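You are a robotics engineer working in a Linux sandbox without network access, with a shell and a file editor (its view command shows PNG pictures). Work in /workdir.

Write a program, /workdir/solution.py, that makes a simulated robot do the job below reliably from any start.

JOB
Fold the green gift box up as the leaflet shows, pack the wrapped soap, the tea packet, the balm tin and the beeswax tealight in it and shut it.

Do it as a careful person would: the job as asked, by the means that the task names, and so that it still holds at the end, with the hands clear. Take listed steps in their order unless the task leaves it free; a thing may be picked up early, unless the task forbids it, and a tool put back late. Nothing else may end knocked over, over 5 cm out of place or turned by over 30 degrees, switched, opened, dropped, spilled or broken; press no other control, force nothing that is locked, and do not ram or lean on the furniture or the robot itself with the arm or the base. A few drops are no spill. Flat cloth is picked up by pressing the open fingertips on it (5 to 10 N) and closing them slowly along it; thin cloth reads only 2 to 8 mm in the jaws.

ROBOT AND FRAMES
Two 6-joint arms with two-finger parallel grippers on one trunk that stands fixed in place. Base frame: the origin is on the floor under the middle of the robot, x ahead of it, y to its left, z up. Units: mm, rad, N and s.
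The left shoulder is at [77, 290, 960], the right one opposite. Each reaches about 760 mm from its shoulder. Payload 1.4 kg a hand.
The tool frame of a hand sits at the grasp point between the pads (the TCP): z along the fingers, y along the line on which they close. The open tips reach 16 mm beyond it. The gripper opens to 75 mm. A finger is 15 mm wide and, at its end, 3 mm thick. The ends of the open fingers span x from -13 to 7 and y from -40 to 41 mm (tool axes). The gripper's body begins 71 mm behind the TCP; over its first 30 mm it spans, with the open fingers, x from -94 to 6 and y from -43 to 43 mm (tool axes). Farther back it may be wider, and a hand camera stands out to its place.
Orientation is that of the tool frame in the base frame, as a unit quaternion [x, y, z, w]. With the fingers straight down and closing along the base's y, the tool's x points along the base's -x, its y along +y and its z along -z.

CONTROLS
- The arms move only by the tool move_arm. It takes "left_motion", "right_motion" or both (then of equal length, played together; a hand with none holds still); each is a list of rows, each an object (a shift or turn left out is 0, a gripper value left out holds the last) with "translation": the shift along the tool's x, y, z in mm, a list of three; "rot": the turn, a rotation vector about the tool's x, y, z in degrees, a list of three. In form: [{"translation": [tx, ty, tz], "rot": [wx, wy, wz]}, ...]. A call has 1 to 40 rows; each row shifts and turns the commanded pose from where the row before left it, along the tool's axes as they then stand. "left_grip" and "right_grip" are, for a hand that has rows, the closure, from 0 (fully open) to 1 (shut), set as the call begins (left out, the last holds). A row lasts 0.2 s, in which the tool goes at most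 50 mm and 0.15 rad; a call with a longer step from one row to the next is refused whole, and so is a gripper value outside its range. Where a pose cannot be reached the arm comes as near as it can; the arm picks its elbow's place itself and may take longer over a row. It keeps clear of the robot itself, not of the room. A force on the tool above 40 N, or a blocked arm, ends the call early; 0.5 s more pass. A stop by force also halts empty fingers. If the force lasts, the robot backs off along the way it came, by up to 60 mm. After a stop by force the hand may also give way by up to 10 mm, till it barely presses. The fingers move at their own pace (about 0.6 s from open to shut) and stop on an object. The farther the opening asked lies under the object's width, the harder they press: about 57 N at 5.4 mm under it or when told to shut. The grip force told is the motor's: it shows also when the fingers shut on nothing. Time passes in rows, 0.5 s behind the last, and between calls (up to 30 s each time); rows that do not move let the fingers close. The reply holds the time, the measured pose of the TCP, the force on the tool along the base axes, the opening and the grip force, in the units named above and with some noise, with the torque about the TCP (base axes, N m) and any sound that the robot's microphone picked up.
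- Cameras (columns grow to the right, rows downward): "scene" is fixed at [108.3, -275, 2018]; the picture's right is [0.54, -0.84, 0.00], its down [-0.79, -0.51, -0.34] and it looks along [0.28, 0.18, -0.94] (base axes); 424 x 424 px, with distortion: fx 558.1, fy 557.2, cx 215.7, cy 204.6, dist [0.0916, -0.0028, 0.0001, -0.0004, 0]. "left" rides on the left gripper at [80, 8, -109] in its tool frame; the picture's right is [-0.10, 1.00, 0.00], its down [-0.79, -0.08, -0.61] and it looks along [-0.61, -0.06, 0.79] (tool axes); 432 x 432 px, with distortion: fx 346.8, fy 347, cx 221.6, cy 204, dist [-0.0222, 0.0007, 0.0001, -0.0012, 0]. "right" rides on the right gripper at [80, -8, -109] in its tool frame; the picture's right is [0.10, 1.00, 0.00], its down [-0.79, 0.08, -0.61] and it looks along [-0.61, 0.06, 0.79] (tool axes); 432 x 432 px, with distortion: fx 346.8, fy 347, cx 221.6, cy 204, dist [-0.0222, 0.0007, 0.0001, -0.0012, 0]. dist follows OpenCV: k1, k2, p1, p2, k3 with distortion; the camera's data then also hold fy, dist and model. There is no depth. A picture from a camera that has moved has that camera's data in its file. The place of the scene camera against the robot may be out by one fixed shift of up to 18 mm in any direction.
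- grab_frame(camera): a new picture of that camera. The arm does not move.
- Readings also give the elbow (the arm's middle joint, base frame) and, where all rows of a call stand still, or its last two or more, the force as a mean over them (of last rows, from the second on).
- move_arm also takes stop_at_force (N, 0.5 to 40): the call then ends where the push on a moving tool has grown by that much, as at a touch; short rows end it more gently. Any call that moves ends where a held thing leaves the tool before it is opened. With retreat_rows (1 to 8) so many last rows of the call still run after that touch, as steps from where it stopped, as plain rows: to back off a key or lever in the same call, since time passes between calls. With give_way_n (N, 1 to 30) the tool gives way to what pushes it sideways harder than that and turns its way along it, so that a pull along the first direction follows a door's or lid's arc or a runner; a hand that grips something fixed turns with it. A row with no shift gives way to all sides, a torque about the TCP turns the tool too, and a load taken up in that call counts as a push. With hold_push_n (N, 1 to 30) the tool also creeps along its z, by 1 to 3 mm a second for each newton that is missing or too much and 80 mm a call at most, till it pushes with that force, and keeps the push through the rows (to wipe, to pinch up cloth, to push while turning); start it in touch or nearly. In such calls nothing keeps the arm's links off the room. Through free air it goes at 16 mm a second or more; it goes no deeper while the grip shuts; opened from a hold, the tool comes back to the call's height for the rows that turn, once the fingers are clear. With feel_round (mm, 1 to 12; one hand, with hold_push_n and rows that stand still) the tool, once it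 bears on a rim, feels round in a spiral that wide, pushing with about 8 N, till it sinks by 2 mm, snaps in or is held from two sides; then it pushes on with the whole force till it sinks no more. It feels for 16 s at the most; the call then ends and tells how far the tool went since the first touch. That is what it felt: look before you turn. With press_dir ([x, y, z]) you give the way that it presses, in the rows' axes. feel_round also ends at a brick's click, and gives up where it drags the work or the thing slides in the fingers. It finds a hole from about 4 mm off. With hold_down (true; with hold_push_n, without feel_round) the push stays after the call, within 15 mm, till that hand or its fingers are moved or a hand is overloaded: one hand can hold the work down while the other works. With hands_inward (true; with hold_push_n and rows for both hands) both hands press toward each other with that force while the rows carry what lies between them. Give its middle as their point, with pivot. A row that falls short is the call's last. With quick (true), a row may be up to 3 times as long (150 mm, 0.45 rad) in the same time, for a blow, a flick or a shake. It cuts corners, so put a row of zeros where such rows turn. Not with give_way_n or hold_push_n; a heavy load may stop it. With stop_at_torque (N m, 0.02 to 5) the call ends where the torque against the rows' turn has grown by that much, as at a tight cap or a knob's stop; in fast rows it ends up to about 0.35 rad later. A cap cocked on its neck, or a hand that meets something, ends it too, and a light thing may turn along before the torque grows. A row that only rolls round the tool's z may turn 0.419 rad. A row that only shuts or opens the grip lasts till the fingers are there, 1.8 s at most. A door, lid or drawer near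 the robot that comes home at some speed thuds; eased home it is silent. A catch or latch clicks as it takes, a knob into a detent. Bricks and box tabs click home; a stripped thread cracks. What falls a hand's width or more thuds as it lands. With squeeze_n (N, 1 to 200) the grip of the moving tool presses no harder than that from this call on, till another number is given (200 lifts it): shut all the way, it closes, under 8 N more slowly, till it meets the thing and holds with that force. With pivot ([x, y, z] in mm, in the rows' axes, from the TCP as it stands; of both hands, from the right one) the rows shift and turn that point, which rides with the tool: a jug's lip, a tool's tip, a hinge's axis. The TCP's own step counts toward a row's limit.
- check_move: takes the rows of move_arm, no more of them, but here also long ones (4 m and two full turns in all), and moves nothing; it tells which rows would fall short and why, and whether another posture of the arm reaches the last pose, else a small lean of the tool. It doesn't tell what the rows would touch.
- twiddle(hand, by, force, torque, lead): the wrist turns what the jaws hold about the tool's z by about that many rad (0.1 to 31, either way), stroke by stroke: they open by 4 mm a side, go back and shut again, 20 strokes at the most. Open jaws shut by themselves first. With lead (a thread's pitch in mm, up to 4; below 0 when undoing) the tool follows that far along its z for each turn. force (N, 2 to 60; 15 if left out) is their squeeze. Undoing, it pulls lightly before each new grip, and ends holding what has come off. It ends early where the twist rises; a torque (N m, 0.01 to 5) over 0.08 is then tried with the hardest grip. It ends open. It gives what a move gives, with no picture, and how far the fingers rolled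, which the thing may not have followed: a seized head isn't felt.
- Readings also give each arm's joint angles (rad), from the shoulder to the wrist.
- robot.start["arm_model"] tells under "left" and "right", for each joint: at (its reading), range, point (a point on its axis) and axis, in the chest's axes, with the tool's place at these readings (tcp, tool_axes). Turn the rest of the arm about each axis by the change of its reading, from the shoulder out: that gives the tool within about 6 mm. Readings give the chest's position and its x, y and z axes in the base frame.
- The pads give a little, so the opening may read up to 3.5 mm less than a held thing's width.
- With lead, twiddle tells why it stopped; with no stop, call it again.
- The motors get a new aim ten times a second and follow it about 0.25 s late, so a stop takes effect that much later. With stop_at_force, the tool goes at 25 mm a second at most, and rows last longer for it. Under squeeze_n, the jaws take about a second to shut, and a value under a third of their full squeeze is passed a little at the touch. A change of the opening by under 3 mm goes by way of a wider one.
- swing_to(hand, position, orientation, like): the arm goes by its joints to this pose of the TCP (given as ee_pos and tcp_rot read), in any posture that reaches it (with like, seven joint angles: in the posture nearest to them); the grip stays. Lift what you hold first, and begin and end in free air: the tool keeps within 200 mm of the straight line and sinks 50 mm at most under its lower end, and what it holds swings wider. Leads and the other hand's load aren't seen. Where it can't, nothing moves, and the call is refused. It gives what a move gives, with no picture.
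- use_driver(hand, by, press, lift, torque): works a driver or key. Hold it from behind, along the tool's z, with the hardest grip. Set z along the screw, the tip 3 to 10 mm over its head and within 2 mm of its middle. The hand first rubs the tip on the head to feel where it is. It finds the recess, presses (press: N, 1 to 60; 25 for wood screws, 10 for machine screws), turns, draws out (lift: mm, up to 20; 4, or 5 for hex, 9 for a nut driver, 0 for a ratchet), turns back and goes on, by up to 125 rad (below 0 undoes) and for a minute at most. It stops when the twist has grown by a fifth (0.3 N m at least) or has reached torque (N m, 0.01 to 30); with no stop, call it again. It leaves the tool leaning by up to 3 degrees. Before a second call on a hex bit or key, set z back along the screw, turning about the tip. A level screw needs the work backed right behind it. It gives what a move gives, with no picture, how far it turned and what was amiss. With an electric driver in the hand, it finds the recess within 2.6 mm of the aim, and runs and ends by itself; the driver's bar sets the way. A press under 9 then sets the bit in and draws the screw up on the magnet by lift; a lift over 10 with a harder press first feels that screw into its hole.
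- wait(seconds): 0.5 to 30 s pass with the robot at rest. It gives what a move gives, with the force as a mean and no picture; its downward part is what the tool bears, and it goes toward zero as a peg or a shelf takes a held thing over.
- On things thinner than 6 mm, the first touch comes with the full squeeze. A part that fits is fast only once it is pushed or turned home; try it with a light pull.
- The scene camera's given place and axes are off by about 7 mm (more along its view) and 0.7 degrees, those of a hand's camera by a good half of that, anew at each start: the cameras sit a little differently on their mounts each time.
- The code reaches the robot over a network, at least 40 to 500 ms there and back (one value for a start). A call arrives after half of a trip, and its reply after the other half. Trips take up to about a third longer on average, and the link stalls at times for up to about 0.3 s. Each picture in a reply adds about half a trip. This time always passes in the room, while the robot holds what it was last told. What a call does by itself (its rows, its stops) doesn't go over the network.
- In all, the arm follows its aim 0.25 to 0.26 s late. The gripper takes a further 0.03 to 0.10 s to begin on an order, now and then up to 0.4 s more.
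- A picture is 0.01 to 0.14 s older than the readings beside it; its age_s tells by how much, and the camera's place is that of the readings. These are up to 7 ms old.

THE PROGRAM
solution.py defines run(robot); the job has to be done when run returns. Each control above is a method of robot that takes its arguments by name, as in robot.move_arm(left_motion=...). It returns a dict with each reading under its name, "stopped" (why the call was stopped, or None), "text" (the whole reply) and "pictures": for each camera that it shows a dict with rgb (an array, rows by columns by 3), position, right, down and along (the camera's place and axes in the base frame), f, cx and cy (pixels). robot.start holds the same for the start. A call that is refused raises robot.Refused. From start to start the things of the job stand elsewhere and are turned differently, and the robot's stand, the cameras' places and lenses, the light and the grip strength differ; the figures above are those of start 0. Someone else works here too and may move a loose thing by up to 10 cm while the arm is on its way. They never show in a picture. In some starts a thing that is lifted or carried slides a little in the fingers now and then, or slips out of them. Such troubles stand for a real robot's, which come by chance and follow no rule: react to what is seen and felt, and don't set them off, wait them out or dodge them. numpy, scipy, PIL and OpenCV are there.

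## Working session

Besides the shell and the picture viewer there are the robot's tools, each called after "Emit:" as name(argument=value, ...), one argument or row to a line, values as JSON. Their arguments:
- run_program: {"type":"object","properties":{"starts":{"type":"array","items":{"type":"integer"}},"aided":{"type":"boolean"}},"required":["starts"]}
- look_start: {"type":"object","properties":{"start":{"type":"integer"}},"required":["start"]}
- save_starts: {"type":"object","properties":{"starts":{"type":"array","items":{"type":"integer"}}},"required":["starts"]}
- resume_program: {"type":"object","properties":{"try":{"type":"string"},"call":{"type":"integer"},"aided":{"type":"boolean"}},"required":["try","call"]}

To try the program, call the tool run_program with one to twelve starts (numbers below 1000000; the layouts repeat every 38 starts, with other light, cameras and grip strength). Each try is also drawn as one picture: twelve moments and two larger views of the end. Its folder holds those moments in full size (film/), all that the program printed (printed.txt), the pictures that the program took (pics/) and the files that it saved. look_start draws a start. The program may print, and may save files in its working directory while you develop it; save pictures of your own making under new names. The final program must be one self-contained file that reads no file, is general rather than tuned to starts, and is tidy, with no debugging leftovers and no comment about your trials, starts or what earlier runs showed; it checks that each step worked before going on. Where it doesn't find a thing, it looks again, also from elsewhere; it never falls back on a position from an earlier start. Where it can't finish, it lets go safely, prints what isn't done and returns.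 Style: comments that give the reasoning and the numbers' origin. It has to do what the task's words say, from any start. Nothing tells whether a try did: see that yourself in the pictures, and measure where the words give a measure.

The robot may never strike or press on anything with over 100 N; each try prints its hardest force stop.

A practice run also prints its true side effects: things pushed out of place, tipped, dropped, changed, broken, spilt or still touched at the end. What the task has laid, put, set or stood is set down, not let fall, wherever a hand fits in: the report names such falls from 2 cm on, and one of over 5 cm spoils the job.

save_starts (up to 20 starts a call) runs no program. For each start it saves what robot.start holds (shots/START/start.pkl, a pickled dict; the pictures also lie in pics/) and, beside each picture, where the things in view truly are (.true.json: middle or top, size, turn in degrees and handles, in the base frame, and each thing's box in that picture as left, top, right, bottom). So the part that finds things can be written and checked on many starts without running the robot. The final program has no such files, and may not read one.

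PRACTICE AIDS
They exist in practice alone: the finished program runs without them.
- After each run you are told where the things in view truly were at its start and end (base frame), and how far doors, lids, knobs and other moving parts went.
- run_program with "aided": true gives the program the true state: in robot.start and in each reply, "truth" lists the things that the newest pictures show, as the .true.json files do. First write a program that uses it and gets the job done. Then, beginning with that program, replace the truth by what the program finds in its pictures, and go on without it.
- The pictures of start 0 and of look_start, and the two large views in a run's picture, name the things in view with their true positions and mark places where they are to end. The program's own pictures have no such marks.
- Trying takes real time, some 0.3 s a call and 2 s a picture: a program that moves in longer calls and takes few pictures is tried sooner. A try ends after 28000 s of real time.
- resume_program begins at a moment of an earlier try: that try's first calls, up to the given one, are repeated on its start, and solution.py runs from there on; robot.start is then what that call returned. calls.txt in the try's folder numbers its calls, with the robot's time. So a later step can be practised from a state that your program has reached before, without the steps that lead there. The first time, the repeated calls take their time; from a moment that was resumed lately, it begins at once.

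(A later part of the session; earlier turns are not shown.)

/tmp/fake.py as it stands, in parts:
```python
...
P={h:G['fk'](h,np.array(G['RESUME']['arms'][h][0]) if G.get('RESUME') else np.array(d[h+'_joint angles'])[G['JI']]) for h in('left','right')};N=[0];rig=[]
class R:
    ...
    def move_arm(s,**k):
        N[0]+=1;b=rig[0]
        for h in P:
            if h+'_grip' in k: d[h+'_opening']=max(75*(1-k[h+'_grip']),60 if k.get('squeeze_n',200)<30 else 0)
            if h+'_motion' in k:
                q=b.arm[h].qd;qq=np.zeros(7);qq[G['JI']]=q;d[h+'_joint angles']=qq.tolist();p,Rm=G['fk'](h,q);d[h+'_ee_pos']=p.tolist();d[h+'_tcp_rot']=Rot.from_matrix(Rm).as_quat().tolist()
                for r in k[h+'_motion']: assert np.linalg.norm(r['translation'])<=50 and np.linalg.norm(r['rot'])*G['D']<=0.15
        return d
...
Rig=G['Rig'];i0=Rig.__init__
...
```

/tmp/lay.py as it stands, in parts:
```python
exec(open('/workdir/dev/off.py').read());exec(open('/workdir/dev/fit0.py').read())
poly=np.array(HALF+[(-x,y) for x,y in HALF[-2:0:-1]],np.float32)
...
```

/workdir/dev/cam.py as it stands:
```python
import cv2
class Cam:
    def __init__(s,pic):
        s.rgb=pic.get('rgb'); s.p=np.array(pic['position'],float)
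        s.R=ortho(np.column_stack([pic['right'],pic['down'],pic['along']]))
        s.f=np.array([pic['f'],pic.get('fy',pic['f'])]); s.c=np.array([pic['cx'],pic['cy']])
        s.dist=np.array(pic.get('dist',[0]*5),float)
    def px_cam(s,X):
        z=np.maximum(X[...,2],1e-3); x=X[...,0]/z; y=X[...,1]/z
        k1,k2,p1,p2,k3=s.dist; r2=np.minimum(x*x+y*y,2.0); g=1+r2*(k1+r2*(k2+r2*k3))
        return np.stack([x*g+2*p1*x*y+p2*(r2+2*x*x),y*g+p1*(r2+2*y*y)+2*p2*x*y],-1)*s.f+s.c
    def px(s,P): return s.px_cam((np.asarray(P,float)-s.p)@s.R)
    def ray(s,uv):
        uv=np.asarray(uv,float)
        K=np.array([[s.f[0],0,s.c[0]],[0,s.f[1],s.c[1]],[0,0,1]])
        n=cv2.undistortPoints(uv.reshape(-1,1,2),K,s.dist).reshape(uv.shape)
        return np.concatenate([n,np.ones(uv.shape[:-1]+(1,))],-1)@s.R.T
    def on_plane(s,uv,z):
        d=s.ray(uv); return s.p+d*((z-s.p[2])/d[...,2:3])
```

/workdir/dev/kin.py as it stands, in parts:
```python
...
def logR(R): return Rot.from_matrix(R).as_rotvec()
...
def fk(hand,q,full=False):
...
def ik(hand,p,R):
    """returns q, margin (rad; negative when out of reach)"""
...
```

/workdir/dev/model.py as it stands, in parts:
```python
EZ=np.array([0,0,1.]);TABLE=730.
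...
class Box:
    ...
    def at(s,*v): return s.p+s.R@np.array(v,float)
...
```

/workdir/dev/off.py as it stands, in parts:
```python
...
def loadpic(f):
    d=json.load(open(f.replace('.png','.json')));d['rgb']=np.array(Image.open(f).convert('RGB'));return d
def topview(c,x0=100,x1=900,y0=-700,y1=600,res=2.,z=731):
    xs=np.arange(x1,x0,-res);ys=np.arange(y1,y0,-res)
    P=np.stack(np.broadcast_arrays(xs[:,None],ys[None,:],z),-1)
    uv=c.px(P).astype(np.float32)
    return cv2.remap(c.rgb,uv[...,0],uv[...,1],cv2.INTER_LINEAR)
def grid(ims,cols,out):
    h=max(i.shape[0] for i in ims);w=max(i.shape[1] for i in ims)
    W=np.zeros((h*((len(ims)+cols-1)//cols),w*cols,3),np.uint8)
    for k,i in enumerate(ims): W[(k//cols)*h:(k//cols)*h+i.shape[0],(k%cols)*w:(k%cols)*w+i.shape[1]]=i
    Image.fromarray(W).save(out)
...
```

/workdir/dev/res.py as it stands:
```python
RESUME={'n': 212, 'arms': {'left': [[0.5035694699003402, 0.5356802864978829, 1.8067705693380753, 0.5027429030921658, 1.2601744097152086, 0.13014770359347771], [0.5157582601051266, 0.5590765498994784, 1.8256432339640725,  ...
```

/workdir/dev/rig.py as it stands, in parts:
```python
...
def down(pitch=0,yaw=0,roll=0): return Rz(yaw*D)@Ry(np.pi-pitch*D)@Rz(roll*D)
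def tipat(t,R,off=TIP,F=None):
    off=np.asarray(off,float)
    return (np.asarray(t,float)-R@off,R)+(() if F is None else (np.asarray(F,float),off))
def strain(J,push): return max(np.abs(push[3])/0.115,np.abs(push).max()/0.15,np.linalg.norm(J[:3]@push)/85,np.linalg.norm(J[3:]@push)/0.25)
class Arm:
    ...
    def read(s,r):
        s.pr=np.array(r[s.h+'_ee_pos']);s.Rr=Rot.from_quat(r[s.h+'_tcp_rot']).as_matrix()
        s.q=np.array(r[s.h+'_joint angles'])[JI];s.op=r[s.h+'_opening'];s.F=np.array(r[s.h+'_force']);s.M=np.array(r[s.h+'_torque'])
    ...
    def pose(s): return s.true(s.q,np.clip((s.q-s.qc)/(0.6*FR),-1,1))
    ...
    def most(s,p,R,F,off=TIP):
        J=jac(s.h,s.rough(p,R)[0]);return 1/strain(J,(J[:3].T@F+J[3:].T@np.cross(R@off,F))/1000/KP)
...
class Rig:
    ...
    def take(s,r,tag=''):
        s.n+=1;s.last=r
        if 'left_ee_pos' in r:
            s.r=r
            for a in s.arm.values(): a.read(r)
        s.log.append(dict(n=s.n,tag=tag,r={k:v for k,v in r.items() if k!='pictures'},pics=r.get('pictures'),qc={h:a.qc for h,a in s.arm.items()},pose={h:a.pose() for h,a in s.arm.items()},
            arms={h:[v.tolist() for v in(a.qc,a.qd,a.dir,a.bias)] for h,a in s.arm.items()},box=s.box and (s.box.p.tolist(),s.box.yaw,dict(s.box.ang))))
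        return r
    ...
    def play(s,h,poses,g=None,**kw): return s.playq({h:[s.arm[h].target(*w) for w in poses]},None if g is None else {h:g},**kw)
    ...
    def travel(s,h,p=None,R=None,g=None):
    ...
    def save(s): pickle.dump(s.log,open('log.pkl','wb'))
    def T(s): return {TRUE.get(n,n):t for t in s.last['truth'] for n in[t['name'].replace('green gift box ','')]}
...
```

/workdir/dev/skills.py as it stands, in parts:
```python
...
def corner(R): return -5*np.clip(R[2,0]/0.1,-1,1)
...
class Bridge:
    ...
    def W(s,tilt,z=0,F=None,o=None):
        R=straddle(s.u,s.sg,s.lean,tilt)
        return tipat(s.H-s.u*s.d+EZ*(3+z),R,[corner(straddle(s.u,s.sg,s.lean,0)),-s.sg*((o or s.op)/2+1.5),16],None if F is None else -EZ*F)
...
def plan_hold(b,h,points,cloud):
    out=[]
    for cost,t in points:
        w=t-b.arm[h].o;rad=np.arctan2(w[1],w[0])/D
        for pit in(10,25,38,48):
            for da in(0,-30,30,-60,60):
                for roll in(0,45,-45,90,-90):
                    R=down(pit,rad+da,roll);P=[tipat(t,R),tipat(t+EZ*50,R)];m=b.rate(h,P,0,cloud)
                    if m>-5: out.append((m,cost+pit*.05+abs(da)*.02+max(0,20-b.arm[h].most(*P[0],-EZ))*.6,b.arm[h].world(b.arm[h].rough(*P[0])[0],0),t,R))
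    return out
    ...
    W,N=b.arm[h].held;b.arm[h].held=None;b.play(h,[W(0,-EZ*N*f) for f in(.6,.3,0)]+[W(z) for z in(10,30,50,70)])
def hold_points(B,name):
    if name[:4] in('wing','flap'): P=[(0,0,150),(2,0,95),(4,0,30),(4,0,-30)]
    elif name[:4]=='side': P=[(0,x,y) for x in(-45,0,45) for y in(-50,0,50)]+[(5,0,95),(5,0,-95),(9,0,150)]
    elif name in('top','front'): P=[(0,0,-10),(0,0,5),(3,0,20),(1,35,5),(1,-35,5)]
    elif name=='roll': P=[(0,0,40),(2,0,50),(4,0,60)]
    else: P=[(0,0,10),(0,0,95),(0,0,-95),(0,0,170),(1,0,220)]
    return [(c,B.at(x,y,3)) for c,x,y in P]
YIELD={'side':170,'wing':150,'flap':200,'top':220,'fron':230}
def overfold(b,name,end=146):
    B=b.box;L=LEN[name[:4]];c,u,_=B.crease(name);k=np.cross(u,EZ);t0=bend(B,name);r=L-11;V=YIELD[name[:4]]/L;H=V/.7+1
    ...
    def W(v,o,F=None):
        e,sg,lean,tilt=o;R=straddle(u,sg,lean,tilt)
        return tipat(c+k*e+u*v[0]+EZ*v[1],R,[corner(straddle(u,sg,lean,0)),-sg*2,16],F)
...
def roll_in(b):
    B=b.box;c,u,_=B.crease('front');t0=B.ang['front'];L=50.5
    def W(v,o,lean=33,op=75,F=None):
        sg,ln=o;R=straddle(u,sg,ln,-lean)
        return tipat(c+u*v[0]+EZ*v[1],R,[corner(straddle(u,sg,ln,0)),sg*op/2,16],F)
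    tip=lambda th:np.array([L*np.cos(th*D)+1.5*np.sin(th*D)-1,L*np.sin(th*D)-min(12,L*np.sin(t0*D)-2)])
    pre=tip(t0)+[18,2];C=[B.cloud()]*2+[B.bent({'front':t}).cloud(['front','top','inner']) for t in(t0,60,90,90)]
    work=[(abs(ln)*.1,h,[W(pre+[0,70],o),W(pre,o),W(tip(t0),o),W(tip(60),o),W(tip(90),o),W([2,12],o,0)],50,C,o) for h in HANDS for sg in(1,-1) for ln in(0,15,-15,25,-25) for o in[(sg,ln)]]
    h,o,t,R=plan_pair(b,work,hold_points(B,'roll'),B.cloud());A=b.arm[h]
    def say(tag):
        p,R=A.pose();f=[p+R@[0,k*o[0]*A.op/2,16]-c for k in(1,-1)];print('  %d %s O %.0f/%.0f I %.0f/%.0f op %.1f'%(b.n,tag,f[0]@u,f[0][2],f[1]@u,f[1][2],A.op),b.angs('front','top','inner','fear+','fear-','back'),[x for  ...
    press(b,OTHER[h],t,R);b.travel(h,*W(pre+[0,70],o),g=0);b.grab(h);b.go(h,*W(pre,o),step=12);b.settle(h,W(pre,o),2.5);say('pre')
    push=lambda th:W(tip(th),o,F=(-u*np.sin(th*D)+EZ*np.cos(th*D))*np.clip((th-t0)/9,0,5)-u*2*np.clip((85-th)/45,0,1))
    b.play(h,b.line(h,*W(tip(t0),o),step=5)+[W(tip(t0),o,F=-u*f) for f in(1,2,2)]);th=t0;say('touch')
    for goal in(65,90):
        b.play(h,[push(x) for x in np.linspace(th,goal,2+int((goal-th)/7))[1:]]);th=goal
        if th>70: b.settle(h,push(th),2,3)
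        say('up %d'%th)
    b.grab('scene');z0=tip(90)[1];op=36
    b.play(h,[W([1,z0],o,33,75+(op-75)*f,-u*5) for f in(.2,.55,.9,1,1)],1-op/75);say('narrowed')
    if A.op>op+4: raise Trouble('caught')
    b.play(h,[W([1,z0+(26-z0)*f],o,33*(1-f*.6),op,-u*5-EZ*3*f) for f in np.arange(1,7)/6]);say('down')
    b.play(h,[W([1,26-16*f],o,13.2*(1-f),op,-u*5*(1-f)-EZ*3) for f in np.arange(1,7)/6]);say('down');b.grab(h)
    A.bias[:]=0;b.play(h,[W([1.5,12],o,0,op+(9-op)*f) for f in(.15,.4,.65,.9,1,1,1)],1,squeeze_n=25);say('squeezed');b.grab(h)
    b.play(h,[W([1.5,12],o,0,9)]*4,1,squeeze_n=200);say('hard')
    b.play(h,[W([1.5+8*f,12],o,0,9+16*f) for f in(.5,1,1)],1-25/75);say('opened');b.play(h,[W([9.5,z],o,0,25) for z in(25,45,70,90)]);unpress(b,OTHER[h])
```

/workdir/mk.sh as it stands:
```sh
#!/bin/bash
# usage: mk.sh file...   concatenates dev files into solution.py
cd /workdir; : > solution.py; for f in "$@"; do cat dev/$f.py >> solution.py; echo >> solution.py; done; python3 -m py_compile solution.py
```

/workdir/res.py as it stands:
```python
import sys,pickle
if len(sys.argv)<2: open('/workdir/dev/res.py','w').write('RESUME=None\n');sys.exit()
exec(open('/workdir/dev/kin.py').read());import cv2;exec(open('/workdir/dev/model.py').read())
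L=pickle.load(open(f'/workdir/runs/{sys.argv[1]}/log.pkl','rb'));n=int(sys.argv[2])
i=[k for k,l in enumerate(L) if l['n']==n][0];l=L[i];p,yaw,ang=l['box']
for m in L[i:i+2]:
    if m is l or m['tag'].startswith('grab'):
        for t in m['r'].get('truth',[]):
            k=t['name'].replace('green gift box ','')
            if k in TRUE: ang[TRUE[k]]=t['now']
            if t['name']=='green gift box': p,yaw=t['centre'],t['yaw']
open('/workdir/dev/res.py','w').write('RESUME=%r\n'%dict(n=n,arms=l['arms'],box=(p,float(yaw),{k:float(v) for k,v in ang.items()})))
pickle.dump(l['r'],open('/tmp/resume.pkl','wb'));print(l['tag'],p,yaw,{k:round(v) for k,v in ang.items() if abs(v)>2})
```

```bash
cd /workdir; cat > dev/f2.py <<'E'
def strain(J,push): return 1
def run(robot):
    b=Rig(robot,19);b.box=Box([396,-121],9.1);b.travel("left");b.travel("right");h='left';A=b.arm[h];t=b.box.at(0,-20,3)
    w=t-A.o;rad=np.arctan2(w[1],w[0])/D
    def rep(tag):
        p,R=fk(h,A.q);pc,Rc=fk(h,A.qc);p2,R2=A.pose();print(tag,'%.0f %.2f'%(np.linalg.norm(p-pc),np.linalg.norm(logR(R.T@Rc))),(1000*(A.qc-A.q)).astype(int),A.F,p2+R2@TIP-t)
    for pit,da in((10,0),(25,0),(38,0),(25,60)):
        R=down(pit,rad+da,0);off=[corner(R),0,16];W=lambda z,F=None:tipat(t+EZ*z,R,off,F)
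        b.travel(h,*W(50),g=1);b.play(h,[W(z) for z in(38,26,16,10,6,3,0,-2)]+[W(0,-EZ*f) for f in(3,6,8)])
        for N in range(10,31,2):
            if not b.play(h,[W(0,-EZ*(N-1)),W(0,-EZ*N)]): break
            if N%4==2: rep('%d %d N%d'%(pit,da,N))
        print('  last',N);b.play(h,[W(0,-EZ*f) for f in(8,4,0)]+[W(z) for z in(10,30,50)])
    for pit,da in((25,0),(38,0)):
        R=down(pit,rad+da,0);off=[corner(R),0,16];W=lambda z,F=None:tipat(t+EZ*z,R,off,F)
        b.travel(h,*W(50),g=1);b.play(h,[W(z) for z in(38,26,16,10,6,3,0,-2)]+[W(0,-EZ*f) for f in(3,6,8)]);rep('pre')
        Rc=fk(h,A.qc)[1];r=b.take(robot.move_arm(left_motion=[{}]*5,hold_push_n=18,press_dir=(Rc.T@-EZ).tolist(),hold_down=True));rep('push');print([x for x in r['text'].split('\n')[20:]])
        b.take(robot.move_arm(right_motion=[{}]*5));rep('later')
        r=b.take(robot.move_arm(left_motion=[{'translation':(A.Rr.T@EZ*25).tolist()}]*6));A.qc=ik(h,A.pr,A.Rr)[0];A.qd=A.qc.copy();rep('up')
        break
    b.save()
E
python3 res.py; ./mk.sh kin cam cal0 res model rig skills f2; python3 /tmp/fake.py 19 2>&1| tail -3
```

```text
    for r in k[h+'_motion']: assert np.linalg.norm(r['translation'])<=50 and np.linalg.norm(r['rot'])*G['D']<=0.15
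                                                   ~^^^^^^^^^^^^^^^
KeyError: 'translation'
```

Emit:
run_program(
  starts=[19],
  aided=true,
)

```text
start 19: the program ran to its end; ended at 91 s after 54 calls; force stops 0; side effects: none; picture: runs/032_start19/film.png
truly, at the start (base frame, mm): green gift box middle [396.0, -121.0, 731.0], turned 9.0 degrees; wrapped soap middle [287.0, 224.0, 739.0], turned -91.0 degrees; green gift box inside top [395.0, -120.0, 733.0], turned 9.0 degrees; tea packet middle [340.0, 333.0, 739.0], turned -2.0 degrees; balm tin middle [415.0, 407.0, 739.0], turned -110.0 degrees; beeswax tealight middle [462.0, 180.0, 738.0], turned -125.0 degrees; green gift box left back ear middle [272.0, -47.0, 731.0], turned to 0.0 degrees (shut 90.0, open 0.0); green gift box left lid wing middle [268.0, 46.0, 731.0], turned to 0.0 degrees (shut 90.0, open 0.0); green gift box lid flap middle [354.0, 142.0, 731.0], turned to 0.0 degrees (shut 90.0, open 0.0); green gift box back wall middle [381.0, -29.0, 731.0], turned to -0.0 degrees (shut 90.0, open 0.0); green gift box lid middle [367.0, 59.0, 731.0], turned to -0.0 degrees (shut 90.0, open 0.0); green gift box left side middle [286.0, -139.0, 731.0], turned to 0.0 degrees (shut 90.0, open 0.0); green gift box right lid wing middle [466.0, 77.0, 731.0], turned to 0.0 degrees (shut 90.0, open 0.0); green gift box left front ear middle [301.0, -232.0, 731.0], turned to -0.0 degrees (shut 90.0, open 0.0); green gift box right back ear middle [491.0, -12.0, 731.0], turned to 0.0 degrees (shut 90.0, open 0.0); mould tube middle [302.0, 520.0, 772.0], turned -90.0 degrees
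truly, at the end (base frame, mm): green gift box middle [398.0, -124.0, 731.0], turned 9.0 degrees; wrapped soap middle [287.0, 224.0, 739.0], turned -91.0 degrees; green gift box inside top [398.0, -122.0, 733.0], turned 9.0 degrees; tea packet middle [340.0, 333.0, 739.0], turned -2.0 degrees; balm tin middle [415.0, 407.0, 739.0], turned -110.0 degrees; beeswax tealight middle [462.0, 180.0, 738.0], turned -125.0 degrees; green gift box back wall middle [384.0, -32.0, 731.0], turned to 0.0 degrees (shut 90.0, open 0.0); green gift box front wall middle [413.0, -217.0, 732.0], turned to 0.0 degrees (shut 90.0, open 0.0); green gift box left side middle [288.0, -142.0, 732.0], turned to 0.0 degrees (shut 90.0, open 0.0); green gift box right side middle [508.0, -107.0, 732.0], turned to 0.0 degrees (shut 90.0, open 0.0); green gift box wall top middle [417.0, -244.0, 732.0], turned to -0.0 degrees (shut 90.0, open 0.0); green gift box left back ear middle [274.0, -49.0, 732.0], turned to 0.0 degrees (shut 90.0, open 0.0); green gift box left front ear middle [303.0, -235.0, 732.0], turned to 0.0 degrees (shut 90.0, open 0.0); green gift box inner wall middle [422.0, -271.0, 732.0], turned to -0.0 degrees (shut 90.0, open 0.0); green gift box right back ear middle [493.0, -15.0, 732.0], turned to 0.0 degrees (shut 90.0, open 0.0); green gift box right front ear middle [523.0, -200.0, 732.0], turned to 0.0 degrees (shut 90.0, open 0.0)
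truly, parts that move: green gift box left back ear turns from 90 (shut) to 0 (open) degrees: 0 at the start, 0 to 0 on the way, 0 at the end; green gift box left lid wing turns from 90 (shut) to 0 (open) degrees: 0 at the start, 0 to 0 on the way, 0 at the end; green gift box lid flap turns from 90 (shut) to 0 (open) degrees: 0 at the start, 0 to 0 on the way, 0 at the end; green gift box back wall turns from 90 (shut) to 0 (open) degrees: -0 at the start, -0 to -0 on the way, 0 at the end; green gift box lid turns from 90 (shut) to 0 (open) degrees: -0 at the start, -0 to -0 on the way, -0 at the end; green gift box left side turns from 90 (shut) to 0 (open) degrees: 0 at the start, 0 to 0 on the way, 0 at the end; green gift box right lid wing turns from 90 (shut) to 0 (open) degrees: 0 at the start, 0 to 0 on the way, 0 at the end; green gift box left front ear turns from 90 (shut) to 0 (open) degrees: -0 at the start, -0 to -0 on the way, 0 at the end
10 0 N10 49 0.13 [ 3 63 14 52 10 10] [0.5 0.2 6.2] [-3.8 -5.5  3.3]
10 0 N14 68 0.18 [ 3 86 32 58 10  9] [-1.5  2.9 10.4] [-4.  -4.7  2.1]
10 0 N18 88 0.22 [  3 118  35  70   9   9] [ 0.9 -0.3 15.3] [-4.5 -3.4  2.2]
10 0 N22 107 0.27 [  2 129  76  58   8   9] [-2.3  4.2 19.4] [-5.6 -3.3  0.7]
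10 0 N26 125 0.31 [  3 162  71  75   9   8] [-0.2  2.1 22.7] [-6.  -0.8 -0.7]
15 STOPPED stopped in row 2 (left hand): the arm was blocked (hand on something outside); the commanded pose is now the measured one
  last 30
25 0 N10 52 0.13 [-6 57 33 39 -8 -3] [-1.1  1.1  7.8] [-0.3  2.8  3.6]
25 0 N14 73 0.19 [-6 86 38 64 -7 -3] [ 2.  -3.1 14.2] [-1.   3.5  2.4]
25 0 N18 94 0.25 [ -5 113  47  84  -5  -3] [ 0.6 -2.9 17.5] [-1.3  4.8  1.5]
25 0 N22 114 0.30 [ -5 140  58 100  -5  -3] [-1.6  0.4 20.9] [-2.3  6.6  0.1]
25 0 N26 134 0.35 [ -5 168  63 119  -4  -2] [-1.4  1.2 24.5] [-3.9  8.6 -1.5]
28 STOPPED stopped in row 2 (left hand): the arm was blocked (hand on something outside); the commanded pose is now the measured one
  last 28
38 0 N10 71 0.20 [  1  59  36 104 -10  20] [ 1.6 -1.3 10.3] [0.8 4.7 4.2]
34 STOPPED stopped in row 2 (left hand): the arm was blocked (hand on something outside); the commanded pose is now the measured one
  last 14
25 60 N10 44 0.10 [  6  70   1  26 -25  12] [-1.7  4.3  8.1] [-0.3 10.2  3.6]
25 60 N14 64 0.14 [  6  94  18  30 -35  12] [-3.7  5.7 12.3] [-0.9 11.1  2.9]
25 60 N18 84 0.19 [  6 116  38  34 -45  13] [-2.8  5.2 16.3] [-1.1 11.4  2.5]
25 60 N22 103 0.24 [  4 141  51  41 -57  12] [-0.2  2.1 21.5] [-2.5 11.8  1.1]
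25 60 N26 120 0.28 [  6 174  44  58 -67  13] [ 1.6 -2.4 25.3] [-3.3 14.9 -0.8]
48 STOPPED stopped in row 2 (left hand): the arm was blocked (hand on something outside); the commanded pose is now the measured one
  last 30
pre 38 0.10 [ -6  53   7  35 -11 -10] [-0.4 -0.8  6.5] [-3.1  3.6  3.4]
push 37 0.10 [ -6  49   9  35  -9 -10] [-5.6  7.4 14.4] [-3.5  3.5  1.9]
["left joints allow a turn about the tool's z of: [2.094, -2.094]", 'chest position: [-0.0, 0.3, 960.0]', 'chest axes: [[1.0, 0.0, 0.0002], [0.0, 1.0, -0.0001], [-0.0002, 0.0001, 1.0]]', 'stops so far: 4']
later 38 0.10 [ -6  47  14  33  -9 -10] [-6.8  8.5 17.6] [-3.1  3.   2.2]
up 0 0.00 [ 0 -6 13 -8  0  0] [ 0.8 -1.1 -1.2] [-8.8 13.6 66.5]
```

View /tmp/lay.png

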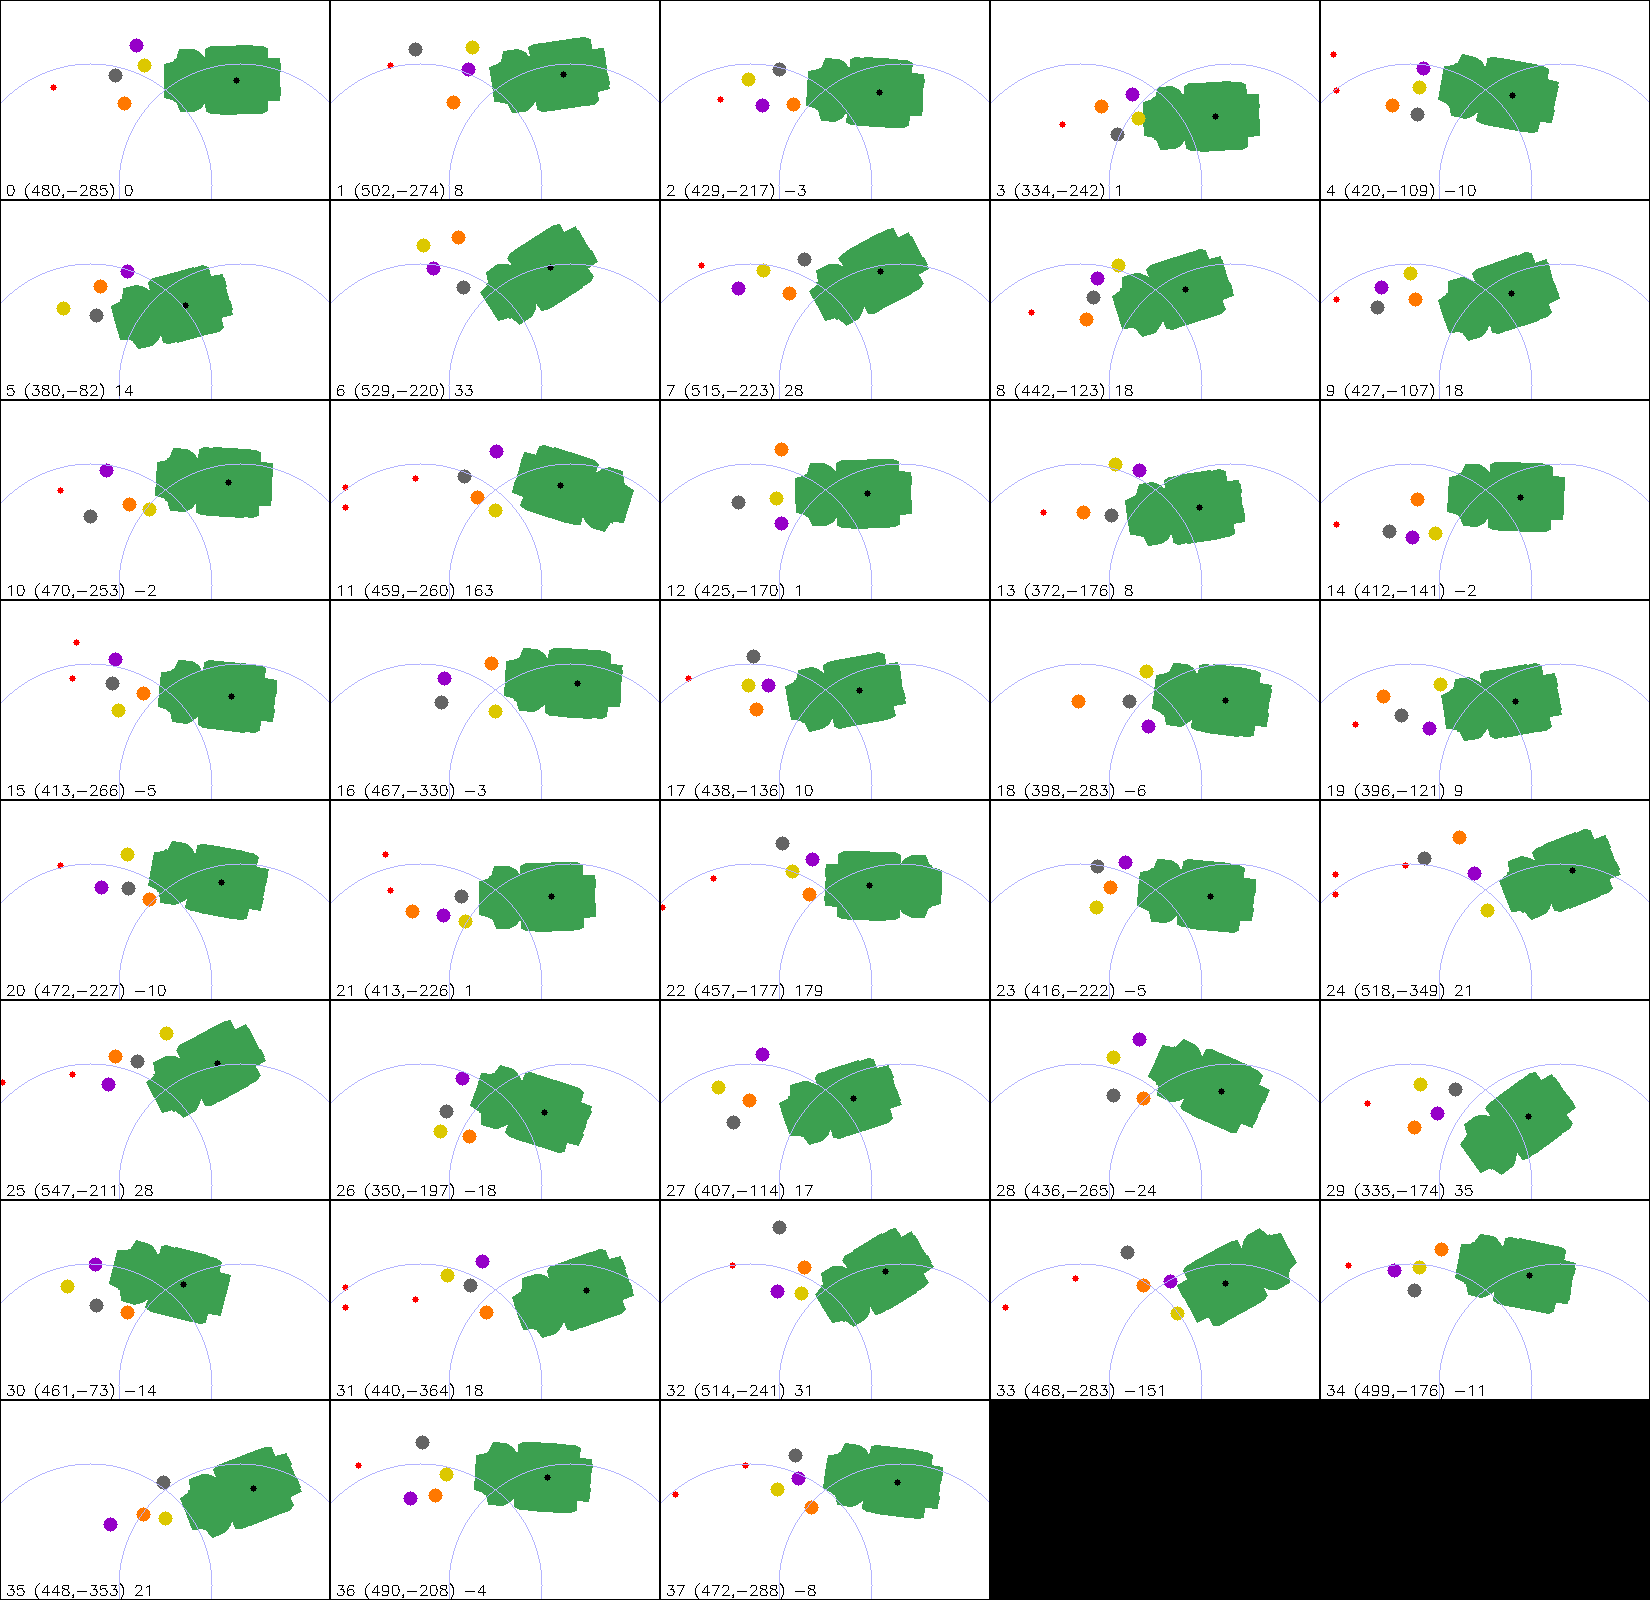

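```bash
cd /workdir; cat /tmp/lay.py; python3 - <<'E'
exec(open('dev/off.py').read())
ims=[]
for i in (1,2,5,7,11,13,17,22):
    c=Cam(loadpic(f'shots/{i}/pics/000_scene.png'));im=topview(c,100,900,-750,650,2.9);im=im.copy()
    for y in range(-600,601,200):
        x=int((650-y)/2.9);im[::3,x]=255;cv2.putText(im,str(y),(x+2,10),0,.35,(255,255,0))
    for x in range(200,900,200):
        r=int((900-x)/2.9);im[r,::3]=255;cv2.putText(im,str(x),(2,r-2),0,.35,(255,255,0))
    cv2.putText(im,str(i),(440,260),0,.7,(0,255,255),2);ims.append(im)
grid(ims,3,'/tmp/a.png')
E
```

```text
exec(open('/workdir/dev/off.py').read());exec(open('/workdir/dev/fit0.py').read())
poly=np.array(HALF+[(-x,y) for x,y in HALF[-2:0:-1]],np.float32)
ims=[]
for i in range(38):
    T={}
    for f in glob.glob(f'/workdir/shots/{i}/pics/*.true.json'):
        for t in json.load(open(f))['things']: T[t['name']]=t
    c,yaw=boxtruth(i)
    im=np.full((200,330,3),255,np.uint8)
    px=lambda p:np.int32(np.stack([165-np.asarray(p)[...,1]/4,200-np.asarray(p)[...,0]/4],-1))
    W=poly@Rz(yaw)[:2,:2].T+c[:2]
    cv2.fillPoly(im,[px(W)],(60,160,80));cv2.circle(im,tuple(px(c[:2])),3,(0,0,0),-1)
    for n,t in T.items():
        if n.startswith('green'): continue
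        col={'wrapped soap':(150,0,200),'tea packet':(100,100,100),'balm tin':(255,120,0),'beeswax tealight':(220,200,0)}.get(n,(255,0,0))
        cv2.circle(im,tuple(px(np.array(t['centre'][:2]))),7 if col!=(255,0,0) else 3,col,-1)
    for s in(1,-1): cv2.circle(im,tuple(px([60,300*s])),490//4,(180,180,255),1)
    cv2.putText(im,'%d (%d,%d) %d'%(i,c[0],c[1],yaw/D),(5,195),0,0.5,(0,0,0));cv2.rectangle(im,(0,0),(329,199),(0,0,0))
    ims.append(im)
grid(ims,5,'/tmp/lay.png')
```

View /tmp/a.png

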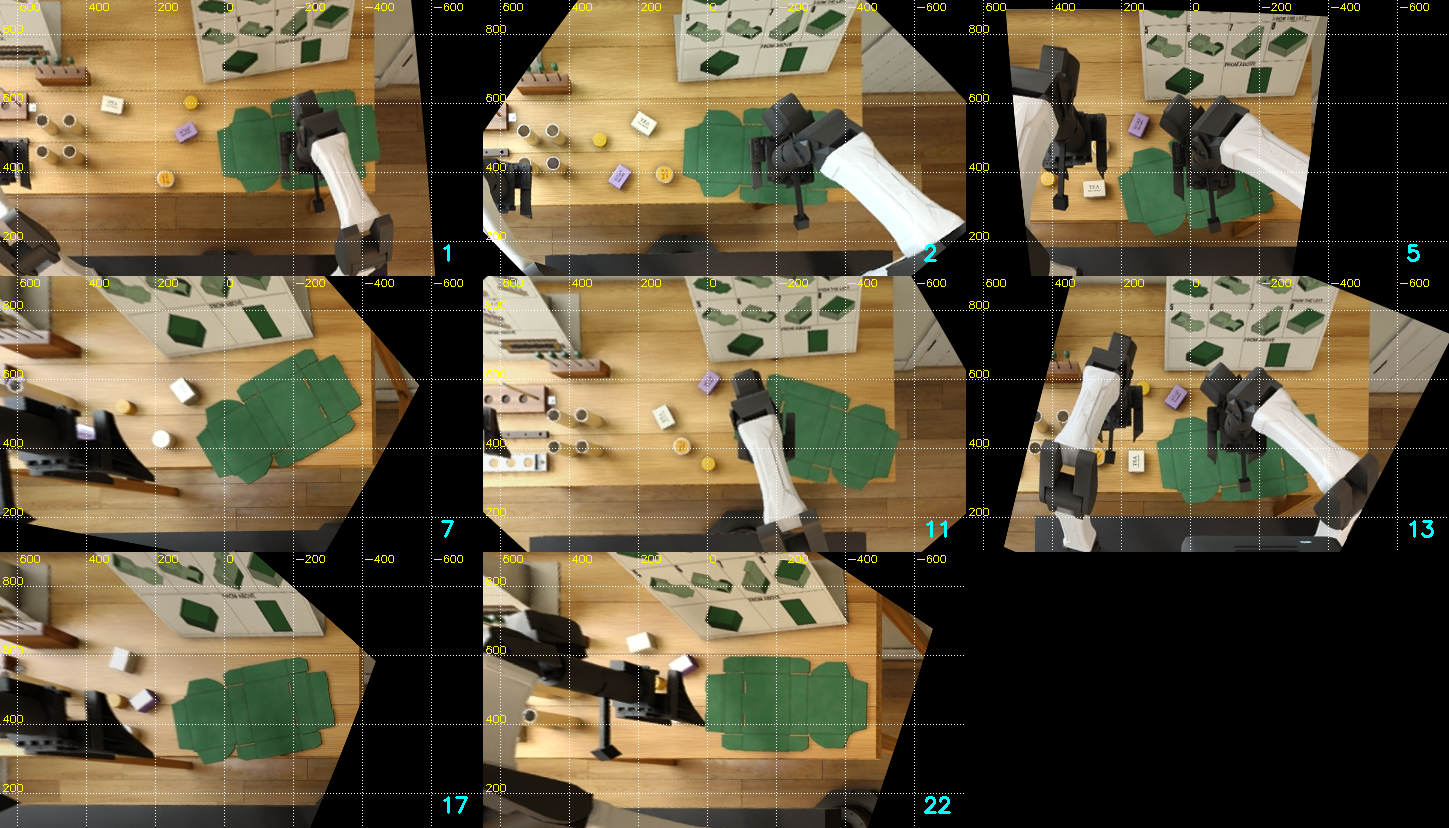

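```bash
cd /workdir; sed -i 's|return max(np.abs(push\[3\])/0.115,np.abs(push).max()/0.15,np.linalg.norm(J\[:3\]@push)/85,np.linalg.norm(J\[3:\]@push)/0.25)|return max(np.abs(push[3])/0.108,np.abs(push).max()/0.15,np.linalg.norm(J[:3]@push)/102,np.linalg.norm(J[3:]@push)/0.29)|' dev/rig.py; grep -n "def strain" dev/rig.py
python3 - <<'E'
s=open('/workdir/dev/skills.py').read()
s=s.replace("for pit in(10,25,38,48):","for pit in(10,18,25,32,40,48):").replace("max(0,20-b.arm[h].most(*P[0],-EZ))*.6","max(0,20-b.arm[h].most(*P[0],-EZ))*1.2")
open('/workdir/dev/skills.py','w').write(s)
E
python3 res.py 029_start19 212; ./mk.sh kin cam cal0 res model rig skills f1; python3 /tmp/fake.py 19 | grep -v "^  [0-9]"
```

```text
43:def strain(J,push): return max(np.abs(push[3])/0.108,np.abs(push).max()/0.15,np.linalg.norm(J[:3]@push)/102,np.linalg.norm(J[3:]@push)/0.29)
move [407.0, -168.0, 732.0] 10.0 {'side+': 75, 'fear+': 85, 'bear+': 82, 'side-': 87, 'fear-': 85, 'bear-': 79}
pair right [17.8 11.8 13. ] (0, -1, 30, -20) [-0. 20.  3.] pitch 25
  hold 14 [-1.  -0.5 -2.9]
pair right [13.5 11.6 14.7] (0, -1, 0, -20) [-0. 20.  3.] pitch 25
  hold 12 [-1.  -0.5 -2.9]
pair right [10.3 11.7 10.1] (-1, 25) [ 0. 60.  3.] pitch 40
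  hold 7 [-1.  -0.5 -2.9]
calls 47 cpu 7
```

```bash
cd /workdir; python3 - <<'E'
s=open('/workdir/dev/skills.py').read()
old=s[s.index("def hold_points("):s.index("YIELD=")]
new='''def hold_points(B,name):
    if name[:4] in('wing','flap'): P=[(18,x,y) for x in(-40,0,40) for y in(140,180,220)]+[(22,0,95)]
    elif name[:4]=='side': P=[(18,x,y) for x in(-45,0,45) for y in(-50,0,50)]+[(23,0,95),(23,0,-95)]
    elif name=='top': P=[(15,0,0),(15,0,25),(18,0,95),(20,0,140)]
    elif name=='front': P=[(max(15,750/(69-y)),x,y) for x in(-35,0,35) for y in(-10,5,20)]
    elif name=='roll': P=[(14,0,30),(18,0,95),(19,0,110)]
    else: P=[(10,0,y) for y in(10,95,-95,170,220)]
    return [(n,B.at(x,y,3)) for n,x,y in P]
'''
s=s.replace(old,new)
s=s.replace("    for cost,t in points:","    for need,t in points:")
s=s.replace("cost+pit*.05+abs(da)*.02+max(0,20-b.arm[h].most(*P[0],-EZ))*1.2","pit*.05+abs(da)*.02+40*max(0,1-min(20,b.arm[h].most(*P[0],-EZ))/need)")
s=s.replace("""    tip=lambda th:np.array([L*np.cos(th*D)+1.5*np.sin(th*D)-1,L*np.sin(th*D)-min(12,L*np.sin(t0*D)-2)])""","""    z0=L*np.sin(t0*D)-8
    def tip(th):
        z=z0+(38-z0)*(th-t0)/(90-t0);return np.array([z/np.tan(th*D)+1.5/np.sin(th*D),z])""")
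s=s.replace("pre=tip(t0)+[18,2]","pre=tip(t0)+[24,0]")
s=s.replace("""    push=lambda th:W(tip(th),o,F=(-u*np.sin(th*D)+EZ*np.cos(th*D))*np.clip((th-t0)/9,0,5)-u*2*np.clip((85-th)/45,0,1))""","""    push=lambda th:W(tip(th),o,F=(-u-EZ*(th-t0)/100)*6.5*(th-t0)/(90-t0))""")
s=s.replace("+[W(tip(t0),o,F=-u*f) for f in(1,2,2)]);th=t0",");th=t0")
s=s.replace("75+(op-75)*f,-u*5) for f","75+(op-75)*f,-u*6.5-EZ*2) for f").replace("op,-u*5-EZ*3*f)","op,-u*6-EZ*(2+3*f))").replace("op,-u*5*(1-f)-EZ*3)","op,-u*6*(1-f)-EZ*4)")
open('/workdir/dev/skills.py','w').write(s)
E
./mk.sh kin cam cal0 res model rig skills f1; python3 /tmp/fake.py 19 | grep -v "^  [0-9]"
```

```text
pair right [15.  24.6 72.4] (0, -1, 30, -10) [-0. 95.  3.] pitch 10
  hold 19 [-1.  -0.5 -2.9]
pair right [13.5  9.2 10.8] (0, -1, 0, -20) [-35.  20.   3.] pitch 18
  hold 16 [-1.  -0.5 -2.9]
pair right [10.3 24.6 19.3] (-1, 25) [ -0. 110.   3.] pitch 10
  hold 19 [-1.  -0.5 -2.9]
calls 47 cpu 9
```

Emit:
resume_program(
  try="029_start19",
  call=212,
  aided=true,
)

```text
start 19: the program ran to its end; ended at 573 s after 78 calls; force stops 1, the hardest at 40 N; side effects: none; picture: runs/033_start19/film.png
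truly, at the start (base frame, mm): green gift box middle [396.0, -121.0, 731.0], turned 9.0 degrees; wrapped soap middle [287.0, 224.0, 739.0], turned -91.0 degrees; green gift box inside top [395.0, -120.0, 733.0], turned 9.0 degrees; tea packet middle [340.0, 333.0, 739.0], turned -2.0 degrees; balm tin middle [415.0, 407.0, 739.0], turned -110.0 degrees; beeswax tealight middle [462.0, 180.0, 738.0], turned -125.0 degrees; green gift box left back ear middle [272.0, -47.0, 731.0], turned to 0.0 degrees (shut 90.0, open 0.0); green gift box left lid wing middle [268.0, 46.0, 731.0], turned to 0.0 degrees (shut 90.0, open 0.0); green gift box lid flap middle [354.0, 142.0, 731.0], turned to 0.0 degrees (shut 90.0, open 0.0); green gift box back wall middle [381.0, -29.0, 731.0], turned to -0.0 degrees (shut 90.0, open 0.0); green gift box lid middle [367.0, 59.0, 731.0], turned to -0.0 degrees (shut 90.0, open 0.0); green gift box left side middle [286.0, -139.0, 731.0], turned to 0.0 degrees (shut 90.0, open 0.0); green gift box right lid wing middle [466.0, 77.0, 731.0], turned to 0.0 degrees (shut 90.0, open 0.0); green gift box left front ear middle [301.0, -232.0, 731.0], turned to -0.0 degrees (shut 90.0, open 0.0); green gift box right back ear middle [491.0, -12.0, 731.0], turned to 0.0 degrees (shut 90.0, open 0.0); mould tube middle [302.0, 520.0, 772.0], turned -90.0 degrees
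truly, at the end (base frame, mm): green gift box middle [400.0, -158.0, 732.0], turned 9.0 degrees; wrapped soap middle [287.0, 224.0, 739.0], turned -91.0 degrees; green gift box inside top [400.0, -156.0, 733.0], turned 9.0 degrees; tea packet middle [340.0, 333.0, 739.0], turned -2.0 degrees; balm tin middle [415.0, 407.0, 739.0], turned -110.0 degrees; beeswax tealight middle [462.0, 180.0, 738.0], turned -125.0 degrees; green gift box inner wall middle [411.0, -231.0, 789.0], turned to 1.5 degrees (shut 90.0, open 0.0); green gift box wall top middle [414.0, -253.0, 773.0], turned to 89.1 degrees (shut 90.0, open 0.0); green gift box front wall middle [413.0, -241.0, 751.0], turned to 52.5 degrees (shut 90.0, open 0.0); green gift box left front ear middle [352.0, -234.0, 758.0], turned to 84.9 degrees (shut 90.0, open 0.0); green gift box right front ear middle [474.0, -215.0, 762.0], turned to 85.0 degrees (shut 90.0, open 0.0); green gift box right back ear middle [455.0, -80.0, 762.0], turned to 85.1 degrees (shut 90.0, open 0.0); green gift box left side middle [313.0, -171.0, 756.0], turned to 86.7 degrees (shut 90.0, open 0.0); green gift box left back ear middle [328.0, -96.0, 757.0], turned to 76.8 degrees (shut 90.0, open 0.0); green gift box right side middle [491.0, -143.0, 755.0], turned to 75.7 degrees (shut 90.0, open 0.0); green gift box back wall middle [385.0, -65.0, 732.0], turned to -0.0 degrees (shut 90.0, open 0.0)
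truly, parts that move: green gift box left back ear turns from 90 (shut) to 0 (open) degrees: 0 at the start, 0 to 77.4 on the way, 76.8 at the end; green gift box left lid wing turns from 90 (shut) to 0 (open) degrees: 0 at the start, 0 to 0.2 on the way, 0.2 at the end; green gift box lid flap turns from 90 (shut) to 0 (open) degrees: 0 at the start, 0 to 0.2 on the way, 0.1 at the end; green gift box back wall turns from 90 (shut) to 0 (open) degrees: -0 at the start, -0.1 to 1.2 on the way, -0 at the end; green gift box lid turns from 90 (shut) to 0 (open) degrees: -0 at the start, -0.1 to 0.5 on the way, 0.1 at the end; green gift box left side turns from 90 (shut) to 0 (open) degrees: 0 at the start, 0 to 90.3 on the way, 86.7 at the end; green gift box right lid wing turns from 90 (shut) to 0 (open) degrees: 0 at the start, 0 to 0.2 on the way, 0.2 at the end; green gift box left front ear turns from 90 (shut) to 0 (open) degrees: -0 at the start, -0 to 104.9 on the way, 84.9 at the end
 top 95.6 inner 9.3 [399.0, -168.0, 731.0]
  234 aim [-27.   35.1] tip [-31.2  28.3] front 3.4 top 132.1 inner 8.6 [399.0, -168.0, 731.0]
  240 aim [-39.3  20.5] tip [-41.8  19.9] front 0.1 top 150.4 inner 5.9 [399.0, -168.0, 731.0]
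243 box [ 399. -168.] 8.0 0 top 88 side+ 74 fear+ 85 bear+ 86 side- 84 fear- 85 bear- 77
pair right [15.6 12.3 13.5] (0, -1, 0, -20) [ 0. 20.  3.] pitch 25
  hold 15 [ 0.6 -0.4 10.4]
  251 edge tip [52.1  0.4] front -0.0 top 88.1 inner 1.5 [399.0, -168.0, 731.0]
  252 lift tip [41.4 25.8] front 31.1 top 88.1 inner 1.5 [398.0, -166.0, 731.0]
  256 back tip [62.1  1.9] front 12.0 top 88.1 inner 1.4 [398.0, -166.0, 731.0]
  257 touch tip [47.4 -0.5] front 11.8 top 88.1 inner 1.4 [398.0, -166.0, 731.0]
  258 aim [39.7 22.1] tip [38.9 18.2] front 35.4 top 88.1 inner 1.4 [398.0, -166.0, 731.0]
  259 aim [22.3 35.4] tip [14.4 37.3] front 72.6 top 80.9 inner 0.8 [398.0, -166.0, 731.0]
  264 aim [ 1.  40.1] tip [ 0.1 40.5] front 91.4 top 69.2 inner 0.2 [398.0, -166.0, 731.0]
267 box [ 398. -166.] 8.0 0 front 51 top 71 side+ 75 fear+ 85 bear+ 86 side- 84 fear- 85 bear- 77
pair right [10.  24.6 20.1] (-1, 25) [ -0. 110.   3.] pitch 10
  hold 19 [ 1.1 -1.6 18. ]
  275 pre O 53/31 I -10/72 op 75.1 front 51.1 top 70.9 inner 0.2 fear+ 85.0 fear- 84.7 back -0.1 []
  276 touch O 31/31 I -32/72 op 75.1 front 51.9 top 71.0 inner 0.2 fear+ 85.0 fear- 84.7 back -0.1 []
  277 up 65 O 18/34 I -45/75 op 75.1 front 68.3 top 71.0 inner 0.2 fear+ 85.0 fear- 85.9 back 0.5 []
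  278 up 90 O 3/38 I -60/79 op 75.1 front 91.2 top 68.0 inner 0.2 fear+ 112.7 fear- 100.2 back 0.9 []
  280 narrowed O -4/40 I -34/60 op 36.4 front 91.0 top 78.7 inner 0.4 fear+ 116.5 fear- 104.1 back 1.2 []
  281 down O -5/40 I -40/51 op 36.4 front 91.1 top 85.1 inner 9.5 fear+ 116.5 fear- 104.9 back -0.0 []
  282 down O -4/44 I -40/46 op 35.8 front 91.1 top 85.8 inner 11.3 fear+ 116.1 fear- 104.9 back -0.0 []
  284 squeezed O -5/47 I -35/50 op 29.8 front 90.9 top 85.9 inner 11.7 fear+ 114.9 fear- 101.8 back -0.0 []
286 STOPPED stopped in row 3 (right hand): the force on the tool passed its limit at 40 N (the readings are from after the stop); the commanded pose is now the measured one
  286 hard O 0/53 I -14/54 op 14.2 front 81.6 top 92.5 inner -0.5 fear+ 104.2 fear- 89.2 back -0.0 []
  287 opened O 6/47 I -18/48 op 24.6 front 84.2 top 96.9 inner 3.1 fear+ 106.8 fear- 89.7 back -0.0 []
290 box [ 400. -158.] 9.0 0 front 52 top 89 side+ 76 fear+ 85 bear+ 85 side- 87 fear- 85 bear- 77
```

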